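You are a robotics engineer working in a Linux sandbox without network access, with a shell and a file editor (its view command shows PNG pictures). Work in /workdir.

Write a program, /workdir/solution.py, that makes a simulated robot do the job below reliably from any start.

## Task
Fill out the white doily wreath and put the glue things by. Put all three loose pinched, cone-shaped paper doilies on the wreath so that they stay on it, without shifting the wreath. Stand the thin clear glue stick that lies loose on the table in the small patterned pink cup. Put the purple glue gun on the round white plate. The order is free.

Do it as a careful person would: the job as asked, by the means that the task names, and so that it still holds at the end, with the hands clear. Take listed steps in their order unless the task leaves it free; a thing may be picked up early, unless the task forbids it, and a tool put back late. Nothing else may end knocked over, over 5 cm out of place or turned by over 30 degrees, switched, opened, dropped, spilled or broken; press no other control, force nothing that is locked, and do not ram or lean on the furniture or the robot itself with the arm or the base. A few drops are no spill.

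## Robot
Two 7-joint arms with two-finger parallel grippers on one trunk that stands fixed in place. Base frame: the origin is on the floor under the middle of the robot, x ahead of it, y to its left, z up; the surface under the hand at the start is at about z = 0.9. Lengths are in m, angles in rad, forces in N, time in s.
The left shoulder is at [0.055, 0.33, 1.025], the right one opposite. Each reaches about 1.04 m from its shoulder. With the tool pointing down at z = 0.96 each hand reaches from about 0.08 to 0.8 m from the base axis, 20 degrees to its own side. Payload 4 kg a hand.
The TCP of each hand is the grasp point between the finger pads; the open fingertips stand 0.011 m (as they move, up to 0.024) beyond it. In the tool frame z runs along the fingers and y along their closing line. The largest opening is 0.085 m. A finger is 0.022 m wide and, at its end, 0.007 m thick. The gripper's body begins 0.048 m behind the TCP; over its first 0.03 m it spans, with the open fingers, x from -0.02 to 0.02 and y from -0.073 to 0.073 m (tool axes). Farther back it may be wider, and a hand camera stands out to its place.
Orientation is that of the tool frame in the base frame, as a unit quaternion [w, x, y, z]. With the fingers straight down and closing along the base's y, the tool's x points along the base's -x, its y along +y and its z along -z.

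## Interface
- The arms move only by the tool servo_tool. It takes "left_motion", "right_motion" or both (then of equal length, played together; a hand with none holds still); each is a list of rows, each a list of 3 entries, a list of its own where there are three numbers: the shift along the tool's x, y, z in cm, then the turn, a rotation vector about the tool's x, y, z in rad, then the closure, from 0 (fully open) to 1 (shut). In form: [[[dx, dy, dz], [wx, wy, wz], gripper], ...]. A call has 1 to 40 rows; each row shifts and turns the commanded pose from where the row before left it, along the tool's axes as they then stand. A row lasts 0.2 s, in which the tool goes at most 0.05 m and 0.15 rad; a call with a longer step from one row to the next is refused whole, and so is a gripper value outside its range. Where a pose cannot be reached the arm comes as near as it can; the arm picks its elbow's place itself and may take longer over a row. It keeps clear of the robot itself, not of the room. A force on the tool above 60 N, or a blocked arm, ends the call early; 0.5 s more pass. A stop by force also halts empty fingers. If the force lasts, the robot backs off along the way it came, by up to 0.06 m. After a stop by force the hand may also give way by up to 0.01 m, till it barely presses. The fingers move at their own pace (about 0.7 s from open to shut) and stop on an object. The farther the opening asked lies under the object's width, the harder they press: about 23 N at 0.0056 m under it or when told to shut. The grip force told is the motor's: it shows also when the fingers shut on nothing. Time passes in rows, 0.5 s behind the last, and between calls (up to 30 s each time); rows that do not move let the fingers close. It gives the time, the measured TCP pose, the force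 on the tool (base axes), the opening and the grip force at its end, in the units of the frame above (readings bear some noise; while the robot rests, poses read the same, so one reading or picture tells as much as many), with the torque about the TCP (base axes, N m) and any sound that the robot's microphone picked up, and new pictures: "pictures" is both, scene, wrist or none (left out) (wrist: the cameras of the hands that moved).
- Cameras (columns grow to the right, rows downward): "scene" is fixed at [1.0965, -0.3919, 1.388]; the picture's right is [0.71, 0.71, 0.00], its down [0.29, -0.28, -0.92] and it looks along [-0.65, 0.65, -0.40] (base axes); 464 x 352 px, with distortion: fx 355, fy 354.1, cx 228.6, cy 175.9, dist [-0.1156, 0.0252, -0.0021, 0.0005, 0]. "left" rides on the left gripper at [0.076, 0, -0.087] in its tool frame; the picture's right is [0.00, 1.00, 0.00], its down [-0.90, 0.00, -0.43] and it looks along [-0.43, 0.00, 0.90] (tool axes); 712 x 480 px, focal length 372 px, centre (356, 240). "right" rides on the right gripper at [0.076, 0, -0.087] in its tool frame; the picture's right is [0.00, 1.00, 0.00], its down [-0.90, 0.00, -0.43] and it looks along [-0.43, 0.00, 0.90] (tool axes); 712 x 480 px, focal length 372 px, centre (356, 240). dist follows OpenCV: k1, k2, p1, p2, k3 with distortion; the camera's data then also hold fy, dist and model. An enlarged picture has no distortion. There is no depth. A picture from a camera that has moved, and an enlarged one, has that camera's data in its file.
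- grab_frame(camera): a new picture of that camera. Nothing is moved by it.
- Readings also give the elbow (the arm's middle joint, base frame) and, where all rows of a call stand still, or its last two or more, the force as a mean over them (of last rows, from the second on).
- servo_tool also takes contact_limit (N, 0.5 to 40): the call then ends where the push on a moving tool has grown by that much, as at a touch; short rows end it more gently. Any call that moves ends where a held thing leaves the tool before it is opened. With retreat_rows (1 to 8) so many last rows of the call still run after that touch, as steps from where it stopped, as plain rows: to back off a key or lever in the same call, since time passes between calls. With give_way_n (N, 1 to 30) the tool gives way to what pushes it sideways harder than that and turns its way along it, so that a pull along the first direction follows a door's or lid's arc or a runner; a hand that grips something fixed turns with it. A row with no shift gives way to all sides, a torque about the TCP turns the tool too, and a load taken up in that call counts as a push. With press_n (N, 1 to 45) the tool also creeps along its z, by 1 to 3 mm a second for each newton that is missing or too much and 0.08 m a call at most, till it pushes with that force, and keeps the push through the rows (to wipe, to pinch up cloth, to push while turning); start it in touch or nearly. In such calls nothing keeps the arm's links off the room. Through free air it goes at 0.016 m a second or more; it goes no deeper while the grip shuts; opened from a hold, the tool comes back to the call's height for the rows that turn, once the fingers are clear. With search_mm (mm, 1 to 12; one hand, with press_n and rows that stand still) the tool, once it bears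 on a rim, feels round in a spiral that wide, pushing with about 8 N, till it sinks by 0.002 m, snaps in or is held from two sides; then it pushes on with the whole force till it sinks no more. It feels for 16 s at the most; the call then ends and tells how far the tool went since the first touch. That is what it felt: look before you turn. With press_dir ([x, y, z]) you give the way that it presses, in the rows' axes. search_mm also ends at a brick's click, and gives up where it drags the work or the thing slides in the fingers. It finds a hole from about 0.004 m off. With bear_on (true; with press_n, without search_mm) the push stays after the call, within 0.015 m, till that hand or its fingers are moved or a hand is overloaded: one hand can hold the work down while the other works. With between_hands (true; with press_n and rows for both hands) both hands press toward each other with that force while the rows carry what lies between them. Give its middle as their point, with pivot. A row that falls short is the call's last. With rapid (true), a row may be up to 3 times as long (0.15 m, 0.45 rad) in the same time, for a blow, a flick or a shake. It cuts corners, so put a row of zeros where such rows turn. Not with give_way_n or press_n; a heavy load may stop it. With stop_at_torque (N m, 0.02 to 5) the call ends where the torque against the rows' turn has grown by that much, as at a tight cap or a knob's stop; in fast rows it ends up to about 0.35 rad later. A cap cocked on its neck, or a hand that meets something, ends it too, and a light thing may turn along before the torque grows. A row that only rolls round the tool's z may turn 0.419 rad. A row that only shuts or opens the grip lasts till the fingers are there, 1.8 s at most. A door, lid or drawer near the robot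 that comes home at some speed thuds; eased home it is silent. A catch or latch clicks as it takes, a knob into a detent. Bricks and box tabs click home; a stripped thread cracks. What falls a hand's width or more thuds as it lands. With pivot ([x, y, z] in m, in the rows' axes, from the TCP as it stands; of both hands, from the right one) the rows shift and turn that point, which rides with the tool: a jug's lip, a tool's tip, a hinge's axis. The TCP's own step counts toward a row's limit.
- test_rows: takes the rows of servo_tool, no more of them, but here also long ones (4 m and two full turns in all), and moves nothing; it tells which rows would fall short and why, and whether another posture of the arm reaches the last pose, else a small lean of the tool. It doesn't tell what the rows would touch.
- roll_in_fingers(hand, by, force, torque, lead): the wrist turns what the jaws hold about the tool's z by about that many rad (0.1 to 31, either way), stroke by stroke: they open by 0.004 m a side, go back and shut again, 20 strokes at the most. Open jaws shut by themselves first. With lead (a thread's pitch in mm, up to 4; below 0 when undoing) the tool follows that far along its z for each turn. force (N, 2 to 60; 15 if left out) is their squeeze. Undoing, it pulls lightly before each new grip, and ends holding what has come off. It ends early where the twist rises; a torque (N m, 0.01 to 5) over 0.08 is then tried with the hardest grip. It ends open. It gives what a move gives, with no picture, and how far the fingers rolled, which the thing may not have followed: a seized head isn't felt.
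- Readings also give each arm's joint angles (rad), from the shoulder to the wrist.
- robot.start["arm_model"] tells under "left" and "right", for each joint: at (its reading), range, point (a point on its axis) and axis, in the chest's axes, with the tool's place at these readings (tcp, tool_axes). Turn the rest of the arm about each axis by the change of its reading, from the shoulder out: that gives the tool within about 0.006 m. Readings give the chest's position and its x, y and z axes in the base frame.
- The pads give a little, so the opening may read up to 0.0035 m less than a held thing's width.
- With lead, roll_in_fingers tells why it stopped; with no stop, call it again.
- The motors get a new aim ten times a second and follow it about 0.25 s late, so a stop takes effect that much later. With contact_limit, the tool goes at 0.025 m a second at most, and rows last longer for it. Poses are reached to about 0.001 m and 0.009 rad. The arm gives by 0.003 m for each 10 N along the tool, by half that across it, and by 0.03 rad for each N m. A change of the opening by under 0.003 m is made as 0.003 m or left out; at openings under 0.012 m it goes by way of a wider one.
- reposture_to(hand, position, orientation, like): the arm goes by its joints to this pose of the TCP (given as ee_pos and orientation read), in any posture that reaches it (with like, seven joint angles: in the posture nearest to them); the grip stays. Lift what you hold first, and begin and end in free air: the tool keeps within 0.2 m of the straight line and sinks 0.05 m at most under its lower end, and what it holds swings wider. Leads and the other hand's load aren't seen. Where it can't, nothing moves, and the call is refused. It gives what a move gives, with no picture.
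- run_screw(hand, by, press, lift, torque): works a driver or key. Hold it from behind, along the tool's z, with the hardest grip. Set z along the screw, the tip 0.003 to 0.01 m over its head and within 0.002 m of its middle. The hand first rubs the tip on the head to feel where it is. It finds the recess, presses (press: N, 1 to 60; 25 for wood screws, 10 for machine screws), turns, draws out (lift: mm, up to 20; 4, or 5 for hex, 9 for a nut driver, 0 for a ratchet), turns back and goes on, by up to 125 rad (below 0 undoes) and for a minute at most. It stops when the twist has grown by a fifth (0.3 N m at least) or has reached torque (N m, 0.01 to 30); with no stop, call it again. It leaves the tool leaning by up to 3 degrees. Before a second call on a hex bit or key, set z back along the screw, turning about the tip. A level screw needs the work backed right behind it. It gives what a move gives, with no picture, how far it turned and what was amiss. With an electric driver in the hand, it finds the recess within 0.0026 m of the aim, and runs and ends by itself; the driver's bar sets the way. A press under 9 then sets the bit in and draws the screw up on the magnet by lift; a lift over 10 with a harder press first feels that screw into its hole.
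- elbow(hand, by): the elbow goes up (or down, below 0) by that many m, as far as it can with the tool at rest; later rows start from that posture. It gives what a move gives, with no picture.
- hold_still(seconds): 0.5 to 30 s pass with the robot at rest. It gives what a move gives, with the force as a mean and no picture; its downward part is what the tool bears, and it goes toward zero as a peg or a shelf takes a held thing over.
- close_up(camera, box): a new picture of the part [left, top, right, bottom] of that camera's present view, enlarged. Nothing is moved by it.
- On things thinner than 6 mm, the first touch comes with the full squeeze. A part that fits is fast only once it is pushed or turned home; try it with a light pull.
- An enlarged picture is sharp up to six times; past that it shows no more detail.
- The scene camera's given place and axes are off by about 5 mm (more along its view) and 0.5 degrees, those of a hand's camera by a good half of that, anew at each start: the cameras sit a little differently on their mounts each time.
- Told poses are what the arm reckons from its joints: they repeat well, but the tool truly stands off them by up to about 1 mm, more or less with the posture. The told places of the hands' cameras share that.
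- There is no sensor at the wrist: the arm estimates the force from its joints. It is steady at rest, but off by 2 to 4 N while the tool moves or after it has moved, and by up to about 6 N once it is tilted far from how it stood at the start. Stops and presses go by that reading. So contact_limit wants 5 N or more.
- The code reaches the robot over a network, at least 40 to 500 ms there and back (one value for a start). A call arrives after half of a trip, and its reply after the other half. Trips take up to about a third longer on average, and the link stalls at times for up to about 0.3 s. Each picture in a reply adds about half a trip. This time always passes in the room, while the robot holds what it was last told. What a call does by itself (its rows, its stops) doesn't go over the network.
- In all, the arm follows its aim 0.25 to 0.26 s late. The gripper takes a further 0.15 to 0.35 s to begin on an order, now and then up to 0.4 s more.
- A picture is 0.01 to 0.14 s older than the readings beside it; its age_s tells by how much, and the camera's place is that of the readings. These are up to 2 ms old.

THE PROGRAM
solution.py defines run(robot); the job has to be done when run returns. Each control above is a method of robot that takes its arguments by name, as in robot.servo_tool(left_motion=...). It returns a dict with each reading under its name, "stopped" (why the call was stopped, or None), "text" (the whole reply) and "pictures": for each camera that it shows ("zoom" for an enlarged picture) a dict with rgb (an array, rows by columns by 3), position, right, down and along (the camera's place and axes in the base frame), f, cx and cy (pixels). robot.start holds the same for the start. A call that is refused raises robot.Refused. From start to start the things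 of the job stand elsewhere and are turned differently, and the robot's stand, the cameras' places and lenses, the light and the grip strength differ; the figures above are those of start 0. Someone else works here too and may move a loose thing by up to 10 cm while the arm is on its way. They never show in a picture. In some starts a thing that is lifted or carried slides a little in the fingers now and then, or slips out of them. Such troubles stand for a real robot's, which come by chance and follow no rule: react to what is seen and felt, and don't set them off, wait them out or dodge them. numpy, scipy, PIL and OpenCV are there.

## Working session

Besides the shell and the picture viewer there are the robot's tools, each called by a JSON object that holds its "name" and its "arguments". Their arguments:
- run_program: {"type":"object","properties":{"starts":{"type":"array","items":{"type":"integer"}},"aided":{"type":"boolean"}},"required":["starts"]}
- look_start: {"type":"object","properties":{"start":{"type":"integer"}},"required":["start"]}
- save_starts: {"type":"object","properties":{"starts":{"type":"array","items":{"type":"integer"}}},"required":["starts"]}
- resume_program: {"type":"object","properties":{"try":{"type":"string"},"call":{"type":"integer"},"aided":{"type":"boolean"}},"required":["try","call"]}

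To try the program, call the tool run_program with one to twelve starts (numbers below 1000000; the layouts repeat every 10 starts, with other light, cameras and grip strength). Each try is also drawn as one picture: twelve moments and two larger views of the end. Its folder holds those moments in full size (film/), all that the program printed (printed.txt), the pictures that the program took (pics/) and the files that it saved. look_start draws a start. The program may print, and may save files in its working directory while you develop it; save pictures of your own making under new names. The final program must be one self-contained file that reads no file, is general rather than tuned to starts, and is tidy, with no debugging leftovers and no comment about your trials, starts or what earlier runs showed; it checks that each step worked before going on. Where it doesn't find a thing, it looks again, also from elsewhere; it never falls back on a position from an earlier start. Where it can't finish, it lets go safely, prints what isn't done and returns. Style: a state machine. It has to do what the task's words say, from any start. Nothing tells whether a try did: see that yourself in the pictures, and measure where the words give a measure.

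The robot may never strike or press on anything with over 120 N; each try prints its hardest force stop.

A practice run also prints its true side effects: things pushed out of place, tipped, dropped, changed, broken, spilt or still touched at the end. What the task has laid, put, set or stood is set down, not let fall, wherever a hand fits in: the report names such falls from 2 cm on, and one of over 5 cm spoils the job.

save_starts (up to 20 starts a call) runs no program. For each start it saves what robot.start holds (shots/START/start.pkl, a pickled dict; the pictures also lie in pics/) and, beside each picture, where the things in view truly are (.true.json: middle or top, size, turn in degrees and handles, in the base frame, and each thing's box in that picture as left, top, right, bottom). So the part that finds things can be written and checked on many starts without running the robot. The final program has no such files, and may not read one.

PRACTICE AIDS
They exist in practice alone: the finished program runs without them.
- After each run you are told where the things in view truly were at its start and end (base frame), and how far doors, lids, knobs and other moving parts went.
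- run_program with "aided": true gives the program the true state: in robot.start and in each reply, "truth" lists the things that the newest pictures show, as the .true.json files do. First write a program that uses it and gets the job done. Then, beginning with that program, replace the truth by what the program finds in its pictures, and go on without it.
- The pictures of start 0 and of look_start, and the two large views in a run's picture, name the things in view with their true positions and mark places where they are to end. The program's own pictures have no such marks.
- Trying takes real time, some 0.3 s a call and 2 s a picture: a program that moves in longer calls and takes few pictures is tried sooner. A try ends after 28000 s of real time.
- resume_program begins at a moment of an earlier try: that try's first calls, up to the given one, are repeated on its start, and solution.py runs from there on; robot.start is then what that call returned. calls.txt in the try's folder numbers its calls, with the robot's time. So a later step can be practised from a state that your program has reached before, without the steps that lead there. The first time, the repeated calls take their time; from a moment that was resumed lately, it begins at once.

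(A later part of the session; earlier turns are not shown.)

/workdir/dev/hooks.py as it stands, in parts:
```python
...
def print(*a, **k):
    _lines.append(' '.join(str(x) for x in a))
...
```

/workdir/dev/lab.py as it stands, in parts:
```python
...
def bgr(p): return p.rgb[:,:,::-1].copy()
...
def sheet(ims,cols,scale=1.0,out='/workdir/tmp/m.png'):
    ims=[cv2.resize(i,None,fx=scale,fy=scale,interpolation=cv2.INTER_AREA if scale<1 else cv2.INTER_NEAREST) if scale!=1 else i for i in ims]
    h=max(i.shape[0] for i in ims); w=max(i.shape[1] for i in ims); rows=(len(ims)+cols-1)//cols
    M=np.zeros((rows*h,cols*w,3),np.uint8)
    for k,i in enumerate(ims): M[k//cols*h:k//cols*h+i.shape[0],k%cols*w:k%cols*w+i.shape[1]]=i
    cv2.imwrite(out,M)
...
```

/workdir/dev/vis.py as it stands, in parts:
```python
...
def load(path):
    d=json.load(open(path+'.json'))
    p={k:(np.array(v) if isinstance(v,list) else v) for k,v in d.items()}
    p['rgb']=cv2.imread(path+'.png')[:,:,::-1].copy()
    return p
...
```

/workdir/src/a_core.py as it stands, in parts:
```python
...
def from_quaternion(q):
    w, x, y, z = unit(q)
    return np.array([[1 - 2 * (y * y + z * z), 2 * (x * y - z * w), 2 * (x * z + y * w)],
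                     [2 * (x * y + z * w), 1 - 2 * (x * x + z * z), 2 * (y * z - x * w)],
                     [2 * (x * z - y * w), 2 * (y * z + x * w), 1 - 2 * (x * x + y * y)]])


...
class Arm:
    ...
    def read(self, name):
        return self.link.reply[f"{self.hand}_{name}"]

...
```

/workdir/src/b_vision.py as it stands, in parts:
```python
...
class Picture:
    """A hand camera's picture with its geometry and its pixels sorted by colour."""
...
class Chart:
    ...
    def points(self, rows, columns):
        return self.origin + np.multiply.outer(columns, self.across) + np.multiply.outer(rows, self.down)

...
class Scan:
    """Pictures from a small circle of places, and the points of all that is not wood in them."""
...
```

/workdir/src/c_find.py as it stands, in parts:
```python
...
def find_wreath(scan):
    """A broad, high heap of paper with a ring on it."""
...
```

```bash
cd /workdir; ls runs/008_start0 | head; cut -c1-200 runs/008_start0/log.txt | head -230
```

```text
calls.pkl
calls.txt
film
film.png
log.txt
pics
printed.txt
solution.py
[0] #0 survey [0.314 0.335 1.207] 0.0851
heap [0.577 0.353 0.97 ] 0.8370193839073181
ring [0.592 0.332 0.98 ] 0.19040483236312866
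plate [0.927 0.575 0.92 ] 0.48207077383995056
cup [0.499 0.008 0.969] 0.09413451701402664 False 0.0
stick [ 0.401 -0.16   0.903] 49.84732817638162 0.17814531922340393 0.004 0.006761564 [np.False_, np.True_]
lump [0.397 0.121 0.9  ] 221 size 0.052 0.170 top 0.929 lace 0.0132 around 0.62
lump [ 0.379 -0.162  0.9  ] 306 size 0.028 0.084 top 0.933 lace 0.0055 around 0.83
lump [ 0.53  -0.058  0.9  ] 633 size 0.078 0.079 top 0.970 lace 0.0371 around 0.78
lump [0.573 0.055 0.9  ] 976 size 0.071 0.095 top 0.961 lace 0.0358 around 0.89
lump [0.703 0.029 0.9  ] 703 size 0.078 0.080 top 0.965 lace 0.0180 around 0.89
heap [0.536 0.272 0.97 ] 0.4865230917930603
ring [0.587 0.332 0.98 ] 0.15631914138793945
plate [0.373 0.056 0.92 ] 0.9368908405303955
cup [0.157 0.004 0.969] 0.43099498748779297 False 0.8194444444444444
stick [0.189 0.122 0.903] 99.69465635276325 0.7661474347114563 0.008 0.8934709 [np.True_, np.True_]
gun [0.225 0.325 0.938] 0.975982519937376 253 716
lump [0.077 0.315 0.9  ] 764 size 0.066 0.117 top 1.019 lace 0.0194 around 0.25
[24] #8 choose [0.222 0.177 1.236] 0.0851
[24] #8 look_at_stick [0.222 0.177 1.236] 0.0851
heap [ 0.06  -0.081  0.97 ] 0.08257730305194855
plate [0.375 0.057 0.92 ] 0.915626585483551
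cup [0.157 0.008 0.969] 0.44539201259613037 True 0.0
stick [0.188 0.126 0.903] 99.69465635276325 0.8081445097923279 0.0075 0.8982054 [np.True_, np.True_]
   in cup 76
[30] #11 choose [0.131 0.028 1.116] 0.0851
[30] #11 look_at_doilies [0.131 0.028 1.116] 0.0851
heap [0.582 0.345 0.97 ] 0.8994429111480713
ring [0.597 0.33  0.98 ] 0.25074833631515503
plate [0.38  0.051 0.92 ] 0.9867486357688904
cup [ 0.374 -0.089  0.969] 0.08549198508262634 False 0.0
stick [ 0.565 -0.099  0.903] 82.50592249883854 0.3382607698440552 0.0135 0.8565241 [np.True_, np.False_]
stick [ 0.551 -0.098  0.903] 83.6518380891002 0.31759750843048096 0.005 0.8658931 [np.True_, np.False_]
stick [ 0.536 -0.083  0.903] 86.5166270647543 0.41000962257385254 0.016 0.8712451 [np.False_, np.True_]
gun [0.229 0.318 0.94 ] 0.9802932302452965 212 667
lump [ 0.53 -0.06  0.9 ] 560 size 0.070 0.084 top 0.967 lace 0.0301 around 0.75
lump [0.574 0.054 0.9  ] 983 size 0.074 0.094 top 0.973 lace 0.0327 around 0.81
lump [0.704 0.029 0.9  ] 492 size 0.073 0.081 top 0.969 lace 0.0207 around 0.89
heap [-0.096  0.355  0.97 ] 0.19492195546627045
plate [0.039 0.25  0.92 ] 0.2396600842475891
cup [0.175 0.427 0.969] 0.10582166165113449 False 0.0
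stick [0.16  0.46  0.903] 79.0681757280536 0.6078513264656067 0.006 0.98701906 [np.False_, np.False_]
stick [0.212 0.365 0.903] 162.72001381715378 0.44770577549934387 0.0135 1.0 [np.False_, np.False_]
stick [0.221 0.344 0.903] 164.43888720254628 0.4530526101589203 0.0 1.0 [np.False_, np.True_]
gun [0.219 0.332 0.938] 0.9756303900171328 312 1815
lump [-0.     0.423  0.9  ] 434 size 0.030 0.155 top 1.019 lace 0.0076 around 0.00
lump [0.081 0.298 0.9  ] 309 size 0.036 0.082 top 1.019 lace 0.0420 around 0.14
lump [0.166 0.432 0.9  ] 204 size 0.026 0.149 top 0.922 lace 0.0075 around 0.39
heap [0.375 0.297 0.97 ] 0.29185807704925537
plate [0.377 0.055 0.92 ] 0.8396519422531128
cup [0.297 0.253 0.969] 0.06678099185228348 False 0.0
stick [0.487 0.359 0.903] 55.00394833255903 0.30005165934562683 0.0 1.0 [np.False_, np.False_]
stick [0.477 0.368 0.903] 55.00394833255903 0.2976992130279541 0.0 1.0 [np.False_, np.False_]
gun [0.251 0.304 0.913] 0.9268880262596582 9 30
lump [0.255 0.299 0.9  ] 92 size 0.023 0.043 top 0.929 lace 0.0041 around 1.00
lump [ 0.308 -0.128  0.9  ] 211 size 0.027 0.064 top 0.925 lace 0.0054 around 0.94
heap [0.491 0.108 0.97 ] 0.2539146840572357
plate [0.384 0.055 0.92 ] 0.7446756362915039
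cup [ 0.554 -0.039  0.969] 0.05779610201716423 False 0.0
stick [ 0.546 -0.093  0.903] 57.86873730821315 0.4468598961830139 0.0135 1.0 [np.True_, np.True_]
stick [ 0.509 -0.058  0.903] 94.53803619658582 0.39704546332359314 0.014 0.98083526 [np.False_, np.True_]
stick [0.598 0.279 0.903] 81.93296470370773 0.28337886929512024 0.0 1.0 [np.False_, np.True_]
lump [ 0.353 -0.138  0.9  ] 286 size 0.024 0.089 top 0.927 lace 0.0056 around 1.00
lump [ 0.53  -0.057  0.9  ] 1174 size 0.077 0.080 top 0.970 lace 0.0383 around 0.92
lump [0.573 0.056 0.9  ] 1514 size 0.077 0.094 top 0.970 lace 0.0365 around 1.00
lump [0.684 0.038 0.9  ] 451 size 0.049 0.072 top 0.947 lace 0.0175 around 0.69
   worth [0.51 0.52 0.53 0.53 0.56 0.58 0.6  0.63 0.64 0.65 0.65 0.67 0.65 0.65 0.66 0.65 0.64 0.64 0.64 0.67 0.7  0.73 0.75 0.74 0.72 0.71 0.72 0.69 0.61 0.49 0.39 0.33 0.35 0.4  0.43 0.47] (np.int64
   plan [0.573 0.056 0.9  ] [0.587 0.035 0.988] [ 0.707 -0.707  0.   ] [ 0.  0. -1.] 0.042 score -2.0 spot [0.554 0.447 0.9  ] 109.99999999999999
[76] #32 pick_doily [0.552 0.042 1.085] 0.0851
   still 0.9979986657771848
   still 1.0
[88] #36 lay_doily [0.587 0.036 1.008] 0.0016
ring [0.6   0.327 0.98 ] 0.20190364122390747
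[100] #40 choose [0.569 0.426 1.147] 0.0336
[100] #40 look_at_doilies [0.569 0.426 1.147] 0.0336
heap [0.577 0.343 0.97 ] 0.8973942995071411
ring [0.595 0.331 0.98 ] 0.24847960472106934
plate [0.379 0.05  0.92 ] 0.9499715566635132
cup [ 0.501 -0.014  0.969] 0.07595383375883102 False 0.0
stick [ 0.563 -0.099  0.903] 82.50592249883854 0.3176908493041992 0.014 0.85655975 [np.True_, np.True_]
stick [0.748 0.03  0.903] 135.2180396508743 0.3916870951652527 0.0135 1.0 [np.True_, np.True_]
stick [0.735 0.022 0.903] 132.92620847035099 0.40030843019485474 0.0 1.0 [np.True_, np.True_]
gun [0.232 0.314 0.939] 0.9779314734883844 184 571
lump [ 0.53 -0.06  0.9 ] 565 size 0.075 0.080 top 0.967 lace 0.0305 around 0.83
lump [0.704 0.029 0.9  ] 506 size 0.077 0.080 top 0.968 lace 0.0208 around 0.89
   new on wreath 761 558 [-0.039  0.057  0.966]
heap [ 0.667 -0.03   0.97 ] 0.07702328264713287
plate [0.38  0.057 0.92 ] 0.9599012136459351
cup [ 0.5   -0.031  0.969] 0.09311001747846603 True 0.0
stick [ 0.527 -0.048  0.903] 112.87268564077218 0.41251978278160095 0.0 1.0 [np.True_, np.True_]
stick [0.616 0.228 0.903] 52.71211715203573 0.22970449924468994 0.0 1.0 [np.False_, np.False_]
lump [ 0.53  -0.058  0.9  ] 1165 size 0.077 0.081 top 0.969 lace 0.0363 around 0.97
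lump [0.701 0.034 0.9  ] 1581 size 0.077 0.082 top 0.944 lace 0.0180 around 0.75
   worth [0.46 0.47 0.47 0.48 0.5  0.53 0.55 0.58 0.62 0.65 0.67 0.69 0.69 0.69 0.68 0.66 0.62 0.61 0.6  0.61 0.63 0.67 0.69 0.68 0.66 0.64 0.65 0.61 0.53 0.42 0.3  0.25 0.27 0.33 0.38 0.43] (np.int64
   plan [ 0.53  -0.058  0.9  ] [ 0.54  -0.056  0.965] [-0.75  -0.433 -0.5  ] [ 0.433  0.25  -0.866] 0.042 score 0.9 spot [0.478 0.289 0.9  ] -160.00000000000003
[119] #49 pick_doily [ 0.514 -0.064  1.086] 0.0851
   still 1.0
   still 1.0
[131] #53 lay_doily [ 0.54  -0.056  0.985] 0.0016
ring [0.592 0.334 0.98 ] 0.18054789304733276
[143] #57 choose [0.458 0.274 1.116] 0.0336
[143] #57 look_at_doilies [0.458 0.274 1.116] 0.0336
heap [0.585 0.35  0.97 ] 0.9011920690536499
ring [0.594 0.329 0.98 ] 0.24914038181304932
plate [0.38 0.05 0.92] 0.9746259450912476
cup [0.419 0.451 0.969] 0.06919419765472412 True 0.0
stick [0.745 0.031 0.903] 137.50987083139756 0.38367563486099243 0.014 1.0 [np.True_, np.True_]
stick [0.735 0.022 0.903] 135.79099744600512 0.3889158070087433 0.0 1.0 [np.True_, np.True_]
stick [0.72  0.016 0.903] 138.0828286265284 0.37052759528160095 0.0 1.0 [np.False_, np.True_]
gun [0.234 0.312 0.939] 0.9771265019806739 169 580
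lump [0.703 0.028 0.9  ] 503 size 0.075 0.081 top 0.970 lace 0.0208 around 0.89
   new on wreath 404 176 [-0.043 -0.04   0.952]
heap [0.751 0.179 0.97 ] 0.08647740632295609
plate [0.803 0.276 0.92 ] 0.21153049170970917
cup [0.601 0.153 0.969] 0.0628587082028389 False 0.0
stick [0.717 0.318 0.903] 67.03606203030631 0.22933843731880188 0.0 1.0 [np.False_, np.False_]
lump [0.702 0.032 0.9  ] 1751 size 0.080 0.083 top 0.964 lace 0.0186 around 0.94
   worth [0.54 0.55 0.55 0.55 0.56 0.58 0.6  0.63 0.67 0.7  0.72 0.73 0.73 0.73 0.71 0.68 0.64 0.62 0.61 0.63 0.66 0.71 0.74 0.74 0.72 0.71 0.71 0.69 0.61 0.49 0.39 0.33 0.35 0.41 0.46 0.51] (np.int64
   plan [0.702 0.032 0.9  ] [0.738 0.046 0.972] [ 0.775  0.592 -0.224] [ 0.158 -0.525 -0.837] 0.042 score -2.6 spot [0.656 0.437 0.9  ] 60.00000000000001
[162] #66 pick_doily [0.68  0.014 1.086] 0.0851
   still 0.8794974300399772
   still 0.9461934745277619
[177] #70 lay_doily [0.738 0.047 0.992] 0.0016
ring [0.597 0.332 0.98 ] 0.1349831223487854
[190] #74 choose [0.657 0.494 1.121] 0.0346
[190] #74 look_at_doilies [0.657 0.494 1.121] 0.0346
heap [0.583 0.352 0.97 ] 0.9017311334609985
ring [0.595 0.328 0.98 ] 0.24656128883361816
plate [0.379 0.049 0.92 ] 0.9516180753707886
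cup [ 0.373 -0.09   0.969] 0.08118737488985062 False 0.0
stick [0.221 0.321 0.903] 128.91550390443524 0.36635255813598633 0.0155 1.0 [np.True_, np.False_]
stick [ 0.411 -0.004  0.903] 101.41352973815572 0.3738906681537628 0.0 1.0 [np.True_, np.False_]
stick [0.467 0.057 0.903] 98.5487407625016 0.35056230425834656 0.0155 1.0 [np.False_, np.False_]
gun [0.232 0.314 0.94 ] 0.9795960295204353 185 606
   new on wreath 790 521 [0.07  0.129 1.018]
[199] #77 choose [0.378 0.31  1.333] 0.0851
[199] #77 look_at_gun [0.378 0.31  1.333] 0.0851
heap [0.61  0.272 0.97 ] 0.6157082915306091
ring [0.595 0.335 0.98 ] 0.24927866458892822
plate [0.375 0.056 0.92 ] 0.8354794979095459
cup [ 0.184 -0.028  0.969] 0.16552217304706573 False 0.0
stick [0.188 0.123 0.903] 99.69465635276325 0.7971511483192444 0.0085 0.9073994 [np.False_, np.True_]
gun [0.232 0.323 0.932] 0.9630684743225133 213 551
heap [0.094 0.45  0.97 ] 0.10338997095823288
plate [0.207 0.573 0.92 ] 0.3355608582496643
cup [0.199 0.396 0.969] 0.10058098286390305 True 0.0
stick [0.192 0.118 0.903] 99.69465635276325 0.7803943157196045 0.0075 0.89204603 [np.True_, np.True_]
gun [0.226 0.324 0.94 ] 0.9802677154852814 231 542
lump [0.107 0.32  0.9  ] 742 size 0.061 0.174 top 1.013 lace 0.0138 around 0.41
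[214] #83 pick_gun [0.173 0.306 1.11 ] 0.0851
   still 0.948339483394834
   still 0.9766536964980544
[224] #86 set_gun_down [0.229 0.323 0.962] 0.024
plate [0.378 0.053 0.92 ] 0.921295702457428
   call 88 stopped: stopped in row 13 (left hand): the force on the tool changed by as much as was asked; the commanded pose now l
[238] #90 choose [0.377 0.055 1.039] 0.0557
[238] #90 look_at_gun [0.377 0.055 1.039] 0.0557
heap [0.602 0.285 0.97 ] 0.6386178731918335
ring [0.596 0.333 0.98 ] 0.24715983867645264
plate [0.376 0.054 0.92 ] 0.8435699939727783
cup [ 0.185 -0.024  0.969] 0.1229982003569603 False 0.0
stick [0.189 0.123 0.903] 99.69465635276325 0.7953265905380249 0.008 0.9085352 [np.False_, np.True_]
gun [0.368 0.055 0.942] 0.9840823279686931 226 677
lump [0.358 0.075 0.9  ] 560 size 0.062 0.128 top 0.999 lace 0.0070 around 0.31
heap [0.5   0.093 0.97 ] 0.20010271668434143
plate [0.376 0.057 0.92 ] 0.8442614674568176
cup [ 0.268 -0.092  0.969] 0.09409230947494507 False 0.0
stick [0.187 0.131 0.903] 100.26761414789407 0.6990962624549866 0.008 0.9471617 [np.False_, np.True_]
gun [0.369 0.055 0.942] 0.9846528630736837 236 687
lump [ 0.281 -0.137  0.9  ] 727 size 0.039 0.129 top 0.928 lace 0.0055 around 0.95
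lump [0.359 0.066 0.9  ] 451 size 0.038 0.127 top 1.003 lace 0.0076 around 0.00
[249] #96 choose [0.322 0.066 1.097] 0.0851
[249] #96 inspect [0.322 0.066 1.097] 0.0851
heap [0.53  0.376 0.97 ] 0.48092544078826904
ring [0.587 0.331 0.98 ] 0.1593250036239624
plate [0.373 0.055 0.92 ] 0.9029266238212585
cup [0.157 0.005 0.969] 0.4382646679878235 False 0.8194444444444444
stick [0.189 0.121 0.903] 99.69465635276325 0.7591742277145386 0.0085 0.88177824 [np.True_, np.True_]
gun [0.359 0.062 0.945] 0.9899639312066285 215 223
lump [0.091 0.331 0.9  ] 563 size 0.031 0.094 top 1.018 lace 0.0157 around 0.25
lump [0.337 0.086 0.9  ] 246 size 0.048 0.083 top 0.997 lace 0.0069 around 0.00
heap [0.583 0.371 0.97 ] 0.8668705224990845
ring [0.592 0.332 0.98 ] 0.1892075538635254
plate [0.933 0.575 0.92 ] 0.5722424983978271
cup [0.351 0.148 0.969] 0.10345594584941864 False 0.0
stick [0.287 0.159 0.903] 96.2569095819783 0.5755538940429688 0.008 1.0 [np.False_, np.False_]
stick [ 0.402 -0.162  0.903] 51.566201561774086 0.17689745128154755 0.0035 0.008801327 [np.False_, np.True_]
lump [0.359 0.119 0.9  ] 92 size 0.051 0.053 top 0.985 lace 0.0030 around 0.00
lump [ 0.38  -0.165  0.9  ] 321 size 0.028 0.089 top 0.932 lace 0.0056 around 0.90
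[263] #102 choose [0.532 0.178 1.262] 0.0851
[263] #102 look_at_stick [0.532 0.178 1.262] 0.0851
heap [ 0.298 -0.071  0.97 ] 0.09610398858785629
plate [0.373 0.057 0.92 ] 0.9097618460655212
cup [0.157 0.008 0.969] 0.4326173961162567 True 0.0
stick [0.188 0.125 0.903] 99.69465635276325 0.8012942671775818 0.0075 0.89415014 [np.True_, np.True_]
gun [0.373 0.066 0.934] 0.9688020267848877 462 982
lump [0.311 0.059 0.9  ] 202 size 0.033 0.098 top 0.970 lace 0.0030 around 0.44
   in cup 71
[270] #105 choose [0.131 0.029 1.116] 0.0851
[270] #105 look_at_doilies [0.131 0.029 1.116] 0.0851
heap [0.586 0.35  0.97 ] 0.9036063551902771
ring [0.595 0.329 0.98 ] 0.2503516674041748
plate [0.381 0.05  0.92 ] 0.9499393105506897
cup [0.321 0.455 0.969] 0.12002629041671753 True 0.0
stick [0.292 0.205 0.903] 91.67324722093171 0.6946635842323303 0.007 0.98680687 [np.False_, np.False_]
stick [0.276 0.403 0.903] 92.81916281119337 0.6910412907600403 0.007 0.9358483 [np.False_, np.False_]
stick [0.286 0.307 0.903] 95.68395178684747 0.6177310943603516 0.006500000000000001 0.90820163 [np.False_, np.False_]
gun [0.394 0.022 0.937] 0.9738971783450309 46 127
   new on wreath 62 23 [-0.047 -0.102  1.   ]
heap [-0.059  0.286  0.97 ] 0.20792604982852936
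plate [0.059 0.018 0.92 ] 0.25279635190963745
cup [0.08  0.156 0.969] 0.08697723597288132 False 0.0
stick [0.194 0.12  0.903] 99.69465635276325 0.7480577826499939 0.007 0.8828895 [np.False_, np.True_]
lump [0.091 0.347 0.9  ] 1119 size 0.036 0.096 top 1.018 lace 0.0231 around 0.25
   worth [0.37 0.39 0.4  0.43 0.49 0.53 0.56 0.6  0.62 0.65 0.69 0.72 0.73 0.73 0.72 0.7  0.66 0.65 0.63 0.63 0.65 0.68 0.69 0.66 0.61 0.57 0.55 0.49 0.4  0.28 0.16 0.12 0.14 0.2  0.27 0.33] (np.int64
look_at_doilies: no pinch on the doily is in reach
[290] #114 recover [0.126 0.297 1.129] 0.0851
[299] #116 choose [0.233 0.197 1.237] 0.0851
[299] #116 look_at_doilies [0.233 0.197 1.237] 0.0851
heap [0.589 0.353 0.97 ] 0.9028735756874084
ring [0.595 0.329 0.98 ] 0.24640929698944092
plate [0.378 0.05  0.92 ] 0.9570702910423279
cup [0.32  0.454 0.969] 0.1321202665567398 True 0.0
stick [0.291 0.206 0.903] 91.67324722093171 0.670957088470459 0.007 0.9531986 [np.False_, np.False_]
stick [0.28  0.352 0.903] 97.97578296737078 0.6848486661911011 0.006500000000000001 0.93145937 [np.False_, np.False_]
stick [0.28  0.46  0.903] 79.0681757280536 0.46591195464134216 0.0075 0.8842345 [np.False_, np.False_]
gun [0.395 0.021 0.936] 0.9729756296068512 41 90
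   new on wreath 15 5 [-0.177  0.021  0.987]
heap [-0.065  0.258  0.97 ] 0.14180304110050201
plate [0.049 0.065 0.92 ] 0.547715425491333
```

View /workdir/runs/008_start0/film.png

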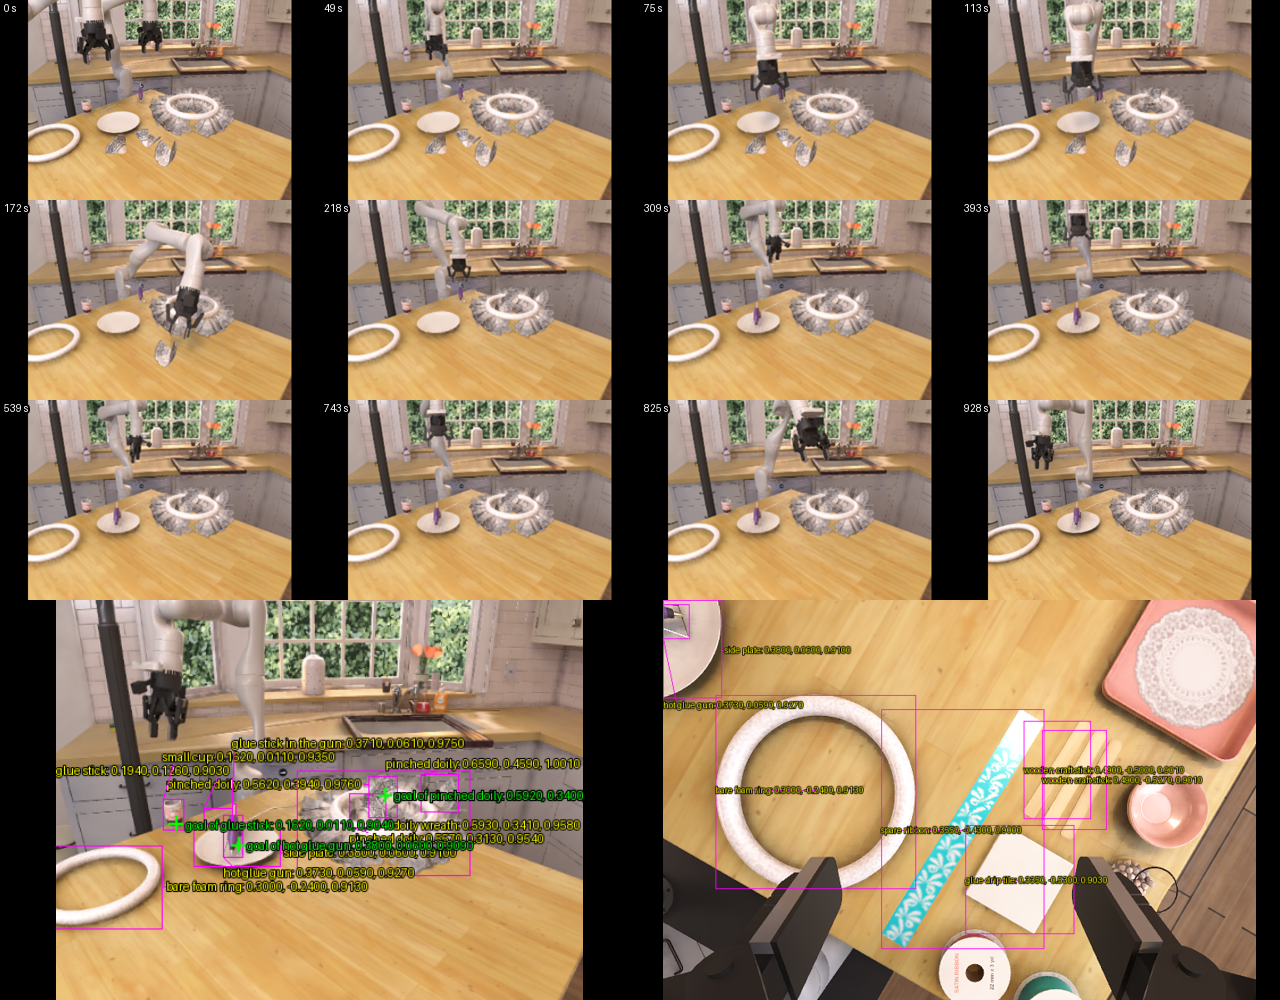

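```bash
cd /workdir; grep -nE '^\[|stopped|REFUSED|look_at.*:' runs/008_start0/log.txt | sed -n '38,140p' | cut -c1-170; head -20 runs/008_start0/calls.txt | cut -c1-200; ls runs/008_start0/pics | head -8; ls runs/008_start0/pics | wc -l
```

```text
239:[324] #127 look_at_doilies [0.233 0.197 1.236] 0.0851
279:look_at_doilies: the hand fell short of its pose
280:[385] #153 recover [0.047 0.311 1.118] 0.0851
281:[393] #155 choose [0.234 0.198 1.236] 0.0851
282:[393] #155 look_at_doilies [0.234 0.198 1.236] 0.0851
328:look_at_doilies: no pinch on the doily is in reach
329:[453] #182 recover [0.129 0.31  1.13 ] 0.0851
330:[464] #184 choose [0.233 0.198 1.236] 0.0851
331:[464] #184 look_at_doilies [0.233 0.198 1.236] 0.0851
370:look_at_doilies: no pinch on the doily is in reach
371:[519] #208 recover [0.101 0.295 1.128] 0.0851
372:[529] #210 choose [0.233 0.198 1.236] 0.0851
373:[529] #210 look_at_doilies [0.233 0.198 1.236] 0.0851
389:look_at_doilies: no pinch on the doily is in reach
390:[546] #219 recover [0.126 0.328 1.128] 0.0851
391:[554] #221 choose [0.233 0.197 1.236] 0.0851
392:[554] #221 look_at_doilies [0.233 0.197 1.236] 0.0851
462:   call 258 stopped: stopped in row 6 (right hand): the arm was blocked (hand on the other arm); the commanded pose is now the meas
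463:look_at_doilies: stopped in row 6 (right hand): the arm was blocked (hand on the other arm); the commanded pose is now the measured one
464:[644] #258 recover [ 0.336 -0.46   1.044] 0.0851
465:   REFUSED reposture_to it found no way there; nothing moved
466:   call 263 stopped: stopped in row 6 (right hand): the arm was blocked (hand on the other arm); the commanded pose is now the meas
467:   call 264 stopped: stopped (right hand): the force on the tool passed its limit at 60 N (the readings are from after the stop) (h
468:[653] #264 choose [ 0.307 -0.231  1.097] 0.0851
469:[653] #264 look_at_doilies [ 0.307 -0.231  1.097] 0.0851
470:look_at_doilies: the hand fell short of its pose
471:[658] #265 recover [0.437 0.339 1.326] 0.0851
472:[665] #268 choose [0.234 0.197 1.236] 0.0851
473:[665] #268 look_at_doilies [0.234 0.197 1.236] 0.0851
536:look_at_doilies: no pinch on the doily is in reach
537:[736] #301 recover [0.122 0.318 1.13 ] 0.0851
538:[746] #303 choose [0.233 0.197 1.237] 0.0851
539:[746] #303 look_at_doilies [0.233 0.197 1.237] 0.0851
611:look_at_doilies: the hand fell short of its pose
612:[848] #345 recover [ 0.167 -0.315  1.075] 0.0851
613:[861] #348 choose [0.234 0.197 1.236] 0.0851
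614:[861] #348 inspect [0.234 0.197 1.236] 0.0851
630:[873] #354 choose [0.532 0.178 1.262] 0.0851
631:[873] #354 look_at_stick [0.532 0.178 1.262] 0.0851
639:[881] #357 choose [0.131 0.029 1.116] 0.0851
640:[881] #357 inspect [0.131 0.029 1.116] 0.0851
656:[895] #363 choose [0.533 0.179 1.262] 0.0851
657:[895] #363 look_at_stick [0.533 0.179 1.262] 0.0851
664:[902] #366 choose [0.132 0.03  1.117] 0.0851
665:[902] #366 inspect [0.132 0.03  1.117] 0.0851
681:[916] #372 choose [0.532 0.179 1.263] 0.0851
682:[916] #372 look_at_stick [0.532 0.179 1.263] 0.0851
690:[924] #375 choose [0.13  0.029 1.117] 0.0851
691:[924] #375 finish [0.13  0.029 1.117] 0.0851
1 4.6 s reposture_to
2 13.3 s reposture_to
3 14.7 s servo_tool
4 16.2 s servo_tool
5 17.6 s servo_tool
6 21.1 s servo_tool
7 22.6 s servo_tool
8 24.0 s servo_tool
9 27.2 s servo_tool
10 28.6 s servo_tool
11 30.3 s servo_tool
12 34.7 s servo_tool
13 36.2 s servo_tool
14 37.7 s servo_tool
15 42.8 s servo_tool
16 44.2 s servo_tool
17 45.7 s servo_tool
18 47.1 s servo_tool
19 48.7 s servo_tool
20 50.2 s servo_tool
000_left.json
000_left.png
000_right.json
000_right.png
000_scene.json
000_scene.png
004_left.json
004_left.png
662
```

```bash
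cd /workdir; cat >> dev/lab.py <<'E'
import pickle
class Run:
    def __init__(s,name):
        s.dir=f'/workdir/runs/{name}'; s.calls=pickle.load(open(s.dir+'/calls.pkl','rb'))
        s.files={}
        for f in glob.glob(s.dir+'/pics/*.json'):
            if f.endswith('true.json'): continue
            d=json.load(open(f)); s.files.setdefault((os.path.basename(f)[4:-5],tuple(np.round(d['position'],4))),[]).append(f[:-5])
    def file(s,k,cam='left'):
        d=s.calls[k][2]['pictures'][cam]
        c=sorted(s.files[(cam,tuple(np.round(d['position'],4)))],key=lambda f:abs(int(os.path.basename(f)[:3])-k-1))
        return c[0]
    def reply(s,k):
        r=dict(s.calls[k][2]); r['pictures']={c:dict(d,rgb=cv2.imread(s.file(k,c)+'.png')[:,:,::-1].copy()) for c,d in r['pictures'].items()}
        return r
    def pic(s,k,cam='left'):
        r=s.reply(k)
        return Picture(r['pictures'][cam],np.array(r[cam+'_ee_pos']),from_quaternion(r[cam+'_orientation']),r[cam+'_grip_width'])
    def scan(s,*ks): return Scan([s.pic(k) for k in ks])
    def show(s,a,b,hand='left'):
        for k in range(a,b+1):
            n,kw,r=s.calls[k]
            if isinstance(r,str): print(k,n,'REFUSED',r[:80]); continue
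            R=from_quaternion(r[hand+'_orientation'])
            print(k,n[:6],len(kw.get(hand+'_motion',[])),'t%.0f'%r['t'],np.round(r[hand+'_ee_pos'],4),'z',np.round(R[:,2],2),'x',np.round(R[:,0],2),'w',r[hand+'_grip_width'],'F',r[hand+'_contact_force'],list(r['pictures']),(r.get('stopped') or '')[:40], r.get('sound') or r.get('sounds') or '')
E
cat > tmp/u1.py <<'E'
exec(open('/workdir/dev/lab.py').read())
r=Run('008_start0')
print(r.calls[35][2].keys())
print(r.calls[35][2]['text'])
r.show(32,74)
print([ (k,os.path.basename(r.file(k))) for k in (3,4,5,33,34,37)])
sheet([bgr(r.pic(k)) for k in (9,33,34,37,41,50,51,54,58,67,68,71,75)][:12],3,0.62)
E
python3 tmp/u1.py
```

```text
dict_keys(['stopped', 'text', 't', 'left_ee_pos', 'left_orientation', 'left_contact_force', 'left_mean force', 'left_moment', 'left_grip_width', 'left_gripper_force', 'left_joint angles', 'left_elbow', 'right_ee_pos', 'right_orientation', 'right_contact_force', 'right_mean force', 'right_moment', 'right_grip_width', 'right_gripper_force', 'right_joint angles', 'right_elbow', "left joints allow a turn about the tool's z of", 'chest position', 'chest axes', 'truth', 'pictures'])
t: 86.6
left_ee_pos: [0.5877, 0.0351, 0.9882]
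left_orientation: [0.002, 0.924, 0.382, -0.002]
left_contact_force: [-0.6, 1.2, -0.5]
left_mean force: [-0.65, 1.09, -0.56]
left_moment: [-0.07, -0.17, 0.02]
left_grip_width: 0.0016
left_gripper_force: 23.2
left_joint angles: [0.503, 0.766, -0.002, 0.902, -0.005, 1.475, -1.288]
left_elbow: [0.3179, 0.1941, 1.328]
right_ee_pos: [0.36, -0.4199, 1.2197]
right_orientation: [-0.056, 0.943, 0.252, 0.209]
right_contact_force: [-0.4, -0.2, -0.6]
right_mean force: [-0.39, -0.31, -0.61]
right_moment: [-0.11, -0.12, 0.23]
right_grip_width: 0.0851
right_gripper_force: 0.1
right_joint angles: [-0.621, -0.161, 0.059, 1.539, -0.396, 1.593, 1.161]
right_elbow: [0.0031, -0.2959, 1.44]
left joints allow a turn about the tool's z of: [4.712, -1.92]
chest position: [0.0001, -0.0, 1.0249]
chest axes: [[1.0, 0.0, 0.0], [0.0, 1.0, 0.0], [0.0, 0.0, 1.0]]
32 servo_ 2 t76 [0.552  0.0415 1.0854] z [ 0.23 -0.12 -0.97] x [ 0.86 -0.45  0.26] w 0.0851 F [-1.2, 1.6, -0.9] ['left']  
33 servo_ 13 t82 [0.587  0.0347 1.0437] z [ 0.  0. -1.] x [0.71 0.71 0.  ] w 0.0422 F [-0.6, -0.7, -1.1] ['left']  
34 servo_ 6 t85 [0.5878 0.0351 0.9883] z [-0.   -0.01 -1.  ] x [ 0.71  0.71 -0.01] w 0.0422 F [-0.6, 1.0, -0.5] ['left']  
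35 servo_ 1 t87 [0.5877 0.0351 0.9882] z [-0.   -0.01 -1.  ] x [ 0.71  0.71 -0.01] w 0.0016 F [-0.6, 1.2, -0.5] []  
36 servo_ 2 t88 [0.587  0.0356 1.0078] z [ 0.  0. -1.] x [0.71 0.71 0.  ] w 0.0016 F [-0.4, 0.9, 0.8] []  
37 servo_ 26 t94 [0.5673 0.4268 1.107 ] z [ 0.  0. -1.] x [0.71 0.71 0.  ] w 0.0016 F [0.6, -0.4, 0.9] ['left']  
38 servo_ 10 t97 [0.5684 0.4259 1.0769] z [-0. -0. -1.] x [ 0.7   0.71 -0.01] w 0.0016 F [0.4, 0.6, 0.0] []  
39 servo_ 1 t99 [0.5685 0.426  1.077 ] z [-0. -0. -1.] x [ 0.7   0.71 -0.  ] w 0.0336 F [0.4, 0.6, 0.1] []  
40 servo_ 5 t100 [0.5687 0.4261 1.1473] z [-0.   -0.01 -1.  ] x [ 0.7   0.71 -0.01] w 0.0336 F [0.1, 1.5, -0.8] []  
41 servo_ 9 t103 [0.4155 0.3297 1.3324] z [ 0.57  0.   -0.82] x [ 0.82 -0.01  0.57] w 0.0851 F [0.6, 0.3, -0.3] ['left']  
42 servo_ 3 t105 [0.381  0.3502 1.3324] z [ 0.58 -0.01 -0.82] x [0.82 0.   0.58] w 0.0851 F [-0.7, 0.9, -0.7] ['left']  
43 servo_ 3 t107 [0.3804 0.31   1.3324] z [ 0.57  0.   -0.82] x [ 0.82 -0.    0.57] w 0.0851 F [-0.6, -1.2, -1.3] ['left']  
44 servo_ 13 t112 [ 0.5334 -0.0292  1.0851] z [ 0.2  -0.16 -0.97] x [ 0.75 -0.61  0.26] w 0.0851 F [-0.8, 1.9, -0.6] ['left']  
45 servo_ 2 t113 [0.5137 0.0057 1.0871] z [ 0.21 -0.16 -0.96] x [ 0.74 -0.61  0.27] w 0.0851 F [0.1, 0.1, -0.3] ['left']  
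46 servo_ 3 t115 [0.4732 0.0042 1.0865] z [ 0.2  -0.16 -0.97] x [ 0.75 -0.61  0.25] w 0.0851 F [-0.5, -1.0, -0.8] ['left']  
47 servo_ 2 t116 [ 0.4535 -0.03    1.0863] z [ 0.2  -0.17 -0.97] x [ 0.75 -0.61  0.26] w 0.0851 F [0.2, 0.3, -1.1] ['left']  
48 servo_ 2 t118 [ 0.4731 -0.0646  1.0858] z [ 0.19 -0.16 -0.97] x [ 0.75 -0.61  0.25] w 0.0851 F [-0.1, 0.2, -1.1] ['left']  
49 servo_ 3 t119 [ 0.514  -0.0637  1.0864] z [ 0.21 -0.16 -0.97] x [ 0.74 -0.61  0.26] w 0.0851 F [-0.1, 1.5, -1.3] ['left']  
50 servo_ 8 t125 [ 0.5158 -0.07    1.0123] z [ 0.43  0.25 -0.87] x [ 0.5  -0.87  0.  ] w 0.0422 F [-0.1, -1.2, 0.2] ['left']  
51 servo_ 6 t127 [ 0.5401 -0.0556  0.9651] z [ 0.43  0.25 -0.87] x [ 0.5  -0.87  0.  ] w 0.0422 F [-0.4, -1.4, 0.4] ['left']  
52 servo_ 1 t129 [ 0.5399 -0.0559  0.9655] z [ 0.43  0.25 -0.87] x [ 0.5  -0.87  0.  ] w 0.0016 F [-0.6, -1.5, 0.5] []  
53 servo_ 2 t131 [ 0.5399 -0.0556  0.9846] z [ 0.43  0.25 -0.86] x [ 0.5  -0.87  0.  ] w 0.0016 F [-0.1, -0.7, -0.3] []  
54 servo_ 24 t136 [0.4887 0.2909 1.0828] z [ 0.43  0.25 -0.86] x [ 0.5  -0.87  0.  ] w 0.0016 F [-1.1, -1.3, 1.0] ['left']  
55 servo_ 10 t139 [0.4895 0.2911 1.0554] z [ 0.43  0.25 -0.86] x [ 0.5  -0.87  0.  ] w 0.0016 F [0.1, -0.8, 0.5] []  
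56 servo_ 1 t141 [0.4894 0.2912 1.0555] z [ 0.43  0.25 -0.86] x [ 0.5  -0.87  0.  ] w 0.0336 F [0.2, -1.0, 0.3] []  
57 servo_ 5 t143 [0.4581 0.2735 1.1159] z [ 0.44  0.25 -0.87] x [ 0.5  -0.87  0.  ] w 0.0336 F [-1.1, -2.2, -0.2] []  
58 servo_ 10 t146 [0.415  0.3313 1.3327] z [ 0.57  0.   -0.82] x [ 0.82 -0.    0.57] w 0.0851 F [-0.6, 0.1, -3.2] ['left']  
59 servo_ 3 t148 [0.3794 0.3507 1.3322] z [ 0.57 -0.   -0.82] x [0.82 0.01 0.57] w 0.0851 F [0.2, 0.4, -0.6] ['left']  
60 servo_ 2 t149 [0.3801 0.3113 1.3329] z [ 0.57  0.01 -0.82] x [ 0.82 -0.    0.57] w 0.0851 F [-0.3, 0.8, -1.0] ['left']  
61 servo_ 16 t154 [0.7005 0.0459 1.0873] z [ 0.23 -0.11 -0.97] x [ 0.87 -0.41  0.26] w 0.0851 F [-1.1, 0.6, -0.1] ['left']  
62 servo_ 3 t156 [0.679  0.0832 1.0865] z [ 0.23 -0.11 -0.97] x [ 0.87 -0.41  0.26] w 0.0851 F [-0.8, 1.2, 0.2] ['left']  
63 servo_ 2 t158 [0.6406 0.0825 1.0866] z [ 0.24 -0.11 -0.97] x [ 0.88 -0.41  0.26] w 0.0851 F [-1.3, 0.5, 0.0] ['left']  
64 servo_ 2 t159 [0.6207 0.0475 1.086 ] z [ 0.23 -0.11 -0.97] x [ 0.88 -0.4   0.25] w 0.0851 F [0.3, 1.2, -1.5] ['left']  
65 servo_ 2 t160 [0.6401 0.0133 1.0866] z [ 0.23 -0.11 -0.97] x [ 0.87 -0.41  0.26] w 0.0851 F [-1.0, 0.7, 0.6] ['left']  
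66 servo_ 3 t162 [0.6803 0.0136 1.0863] z [ 0.23 -0.11 -0.97] x [ 0.87 -0.41  0.26] w 0.0851 F [-0.1, 1.4, -1.8] ['left']  
67 servo_ 27 t172 [0.7299 0.0753 1.0173] z [ 0.16 -0.53 -0.83] x [-0.62  0.61 -0.51] w 0.0422 F [0.2, 1.3, -2.0] ['left']  
68 servo_ 6 t174 [0.738  0.0461 0.9714] z [ 0.16 -0.52 -0.84] x [-0.61  0.61 -0.5 ] w 0.0422 F [1.0, 1.9, -1.6] ['left']  
69 servo_ 1 t176 [0.7383 0.0459 0.9718] z [ 0.16 -0.52 -0.84] x [-0.61  0.62 -0.5 ] w 0.0016 F [-0.7, 1.5, -0.9] []  
70 servo_ 2 t177 [0.7378 0.0467 0.9921] z [ 0.16 -0.52 -0.84] x [-0.62  0.61 -0.5 ] w 0.0016 F [-0.3, 1.5, -1.1] []  
71 servo_ 28 t184 [0.683  0.4657 1.0878] z [ 0.37 -0.42 -0.83] x [-0.81  0.29 -0.5 ] w 0.0016 F [-0.3, 0.2, -1.4] ['left']  
72 servo_ 9 t186 [0.6828 0.465  1.0616] z [ 0.37 -0.41 -0.84] x [-0.81  0.3  -0.5 ] w 0.0016 F [-0.5, 2.8, -2.3] []  
73 servo_ 1 t188 [0.6828 0.4649 1.0617] z [ 0.37 -0.41 -0.84] x [-0.81  0.3  -0.5 ] w 0.0346 F [-0.4, 2.7, -2.2] []  
74 servo_ 5 t190 [0.6568 0.4938 1.1208] z [ 0.37 -0.4  -0.84] x [-0.81  0.3  -0.5 ] w 0.0346 F [-0.3, 1.1, -2.3] []  
[(3, '004_left'), (4, '005_left'), (5, '006_left'), (33, '043_left'), (34, '045_left'), (37, '049_left')]
```

View /workdir/tmp/m.png

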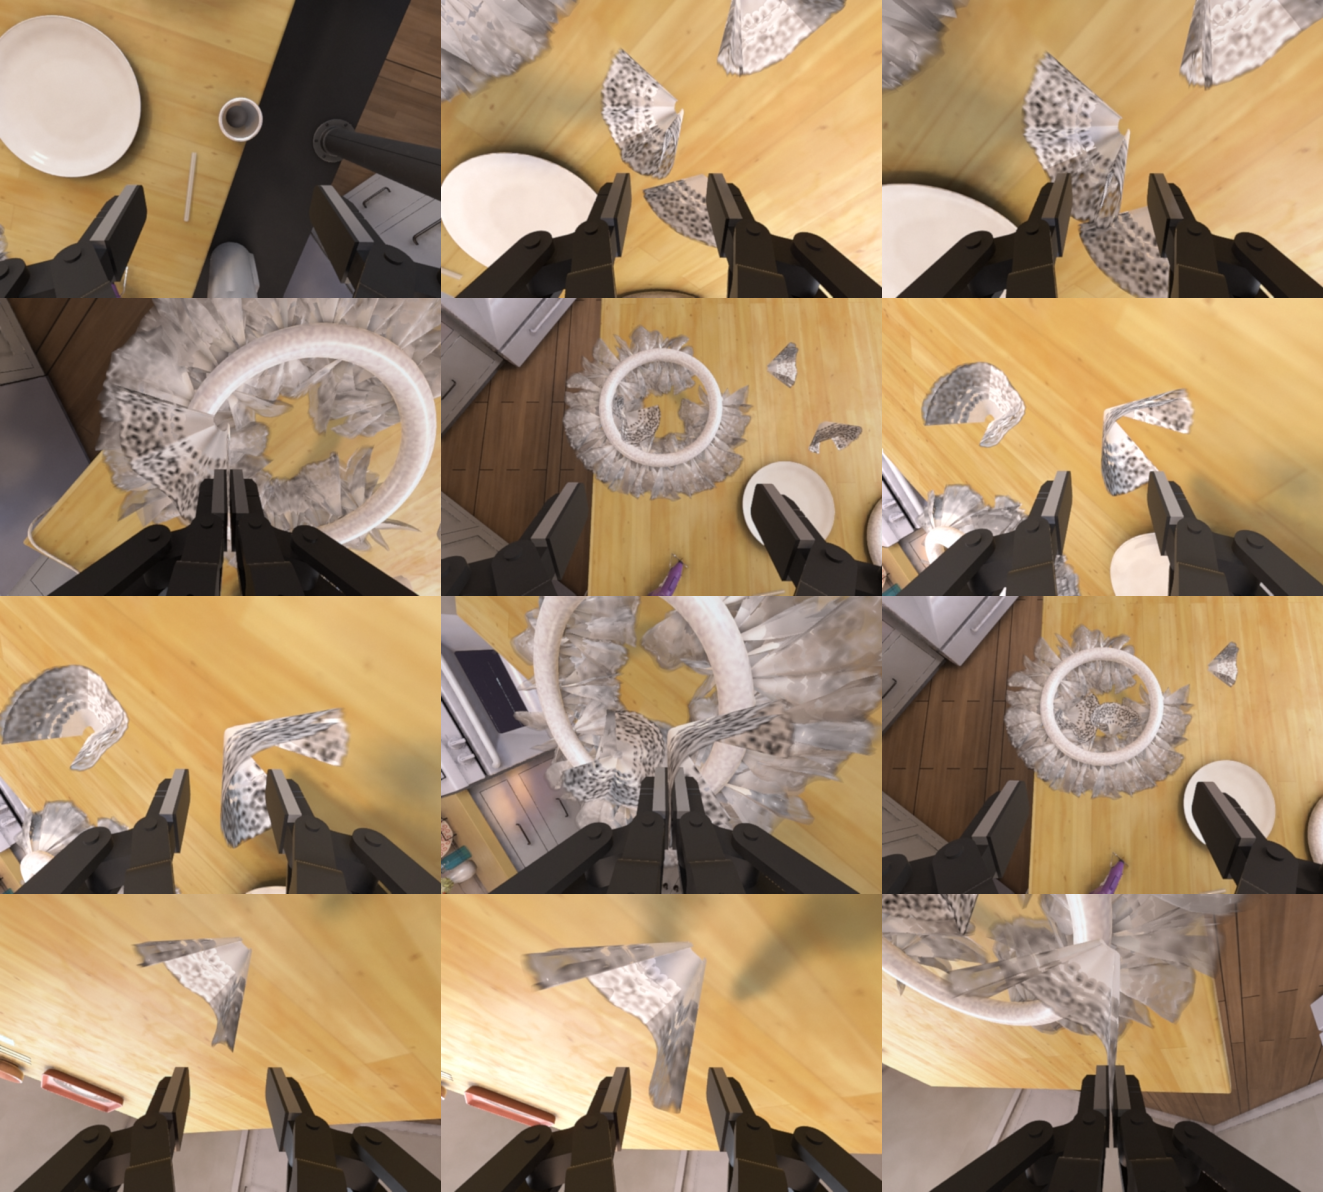

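```bash
cd /workdir; cat dev/vis.py | head -30; cat > tmp/u2.py <<'E'
exec(open('/workdir/dev/lab.py').read())
r=Run('008_start0')
s=r.scan(12,13,14)
c=find_wreath(s).centre; print(c)
P=s.points[s.pale]; d=P-c; rad=np.hypot(d[:,0],d[:,1]); az=np.degrees(np.arctan2(d[:,1],d[:,0]))%360
rs=np.arange(0.04,0.225,0.015)
print('     ',' '.join('%4d'%(1000*x) for x in rs))
for a in range(0,360,15):
    row=[]
    for x in rs:
        m=(np.abs((az-a+180)%360-180)<7.5)&(np.abs(rad-x)<0.0075)
        row.append('%4d'%(1000*(np.percentile(P[m,2],80)-0.9)) if m.sum()>8 else '   .')
    print('%4d '%a,' '.join(row))
for k in (32,34,37,41,49,51,54,58,66,68,71,75):
    print(k,[(np.round(t['middle'],3).tolist()) for t in r.calls[k][2]['truth'] if 'pinched' in t.get('name','')] if 'truth' in r.calls[k][2] else None)
print(r.calls[37][2]['truth'][0])
E
python3 tmp/u2.py
```

```text
import json, numpy as np, cv2, time
np.set_printoptions(precision=4, suppress=True, linewidth=160)
def load(path):
    d=json.load(open(path+'.json'))
    p={k:(np.array(v) if isinstance(v,list) else v) for k,v in d.items()}
    p['rgb']=cv2.imread(path+'.png')[:,:,::-1].copy()
    return p
def Rc(p):
    R=np.array([p['right'],p['down'],p['along']]); u,s,v=np.linalg.svd(R); return u@v
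def K(p): return np.array([[p['f'],0,p['cx']-0.5],[0,p['f'],p['cy']-0.5],[0,0,1]])
def Hz(p,z):
    R=Rc(p); return K(p)@np.c_[R[:,0],R[:,1],R@(np.array([0,0,z])-p['position'])]
def proj(p,X):
    c=(np.asarray(X)-p['position'])@Rc(p).T@K(p).T; return c[...,:2]/c[...,2:]
def back(p,uv,z):
    uv=np.asarray(uv,float); d=np.concatenate([uv,np.ones(uv.shape[:-1]+(1,))],-1)@np.linalg.inv(K(p)).T@Rc(p)
    return p['position']+d*((np.asarray(z)-p['position'][2])/d[...,2])[...,None]
def sweep(ref,others,zs,win=7):
    g=lambda p: cv2.cvtColor(p['rgb'],cv2.COLOR_RGB2GRAY).astype(np.float32)
    A=g(ref); bl=lambda x: cv2.blur(x,(win,win)); mA=bl(A); vA=bl(A*A)-mA*mA
    S=[]; G=[g(o) for o in others]
    for z in zs:
        s=0
        for o,B0 in zip(others,G):
            B=cv2.warpPerspective(B0,Hz(o,z)@np.linalg.inv(Hz(ref,z)),A.shape[::-1],flags=cv2.INTER_LINEAR|cv2.WARP_INVERSE_MAP)
            mB=bl(B); s=s+np.maximum((bl(A*B)-mA*mB)/np.sqrt((vA+2)*(bl(B*B)-mB*mB+2)),0.2)
        S.append(cv2.blur(s/len(others),(3,3)))
    S=np.array(S); return zs[S.argmax(0)],S.max(0)
def cmap(Z,lo,hi): return cv2.applyColorMap(np.clip((Z-lo)/(hi-lo)*255,0,255).astype(np.uint8),cv2.COLORMAP_TURBO)
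def plot3(X,c,half=0.075,size=300,azs=(0,45,90,135),extra=None,z0=None):
[0.5967 0.3296 0.9   ]
        40   55   70   84  100  114  130  145  160  175  190  205  220
   0    55   39   46   50   87   91   79   67   60   53   50    .    .
  15    53   52   47   43   84   92   81   67   65   62   62   58    .
  30     .   40   40   48   80   92   81   70   68   68   71    .    .
  45     .   34   39   45   77   91   84   80   78   85   84   76    .
  60     .   45   42   54   69   91   83   77   81   79   82   73    .
  75     .   52   55   52   69   91   85   81   82   83   89   89    .
  90     .   48   54   60   68   92   90   80   81   84   86   86    .
 105    49   43   45   59   72   91   90   86   93   99  104  104    .
 120    48   53   56   57   70   91   91   89   92  101  107  103    .
 135    48   49   52   58   75   91   91   89   98  102  105  105    .
 150    45   45   39   46   67   92   91   82   82   88   88   95    .
 165    53   50   54   58   67   93   91   70   67   70   70   70    .
 180     .    .   32   45   81   94   93   77   76   82   73    .    .
 195     .   28   36   51   81   93   88   76   71   61   61   51    .
 210     .    .   28   32   80   93   89   77   78   79   83   76    .
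 225     .    .   38   55   79   93   83   79   79   78   80   78    .
 240     .   34   47   48   80   90   78   70   70   71   81    .    .
 255    39   49   60   62   88   91   81   67   63   59   57    .    .
 270    41   48   57   61   89   90   79   72   67   69   58    .    .
 285     .   44   48    .   88   90   85   67   73   75   63    .    .
 300     .   40    .    .   90   90    .    .    .    .    .    .    .
 315     .    .   18   23   85   89    .    .    .    .    .    .    .
 330     .   19   31   35   84   88   84   62   44   30    .    .    .
 345     .   26   37   47   83   91   85   66   61   52    .    .    .Traceback (most recent call last):
  File "/workdir/tmp/u2.py", line 15, in <module>
    print(k,[(np.round(t['middle'],3).tolist()) for t in r.calls[k][2]['truth'] if 'pinched' in t.get('name','')] if 'truth' in r.calls[k][2] else None)
                       ~^^^^^^^^^^
KeyError: 'middle'
```

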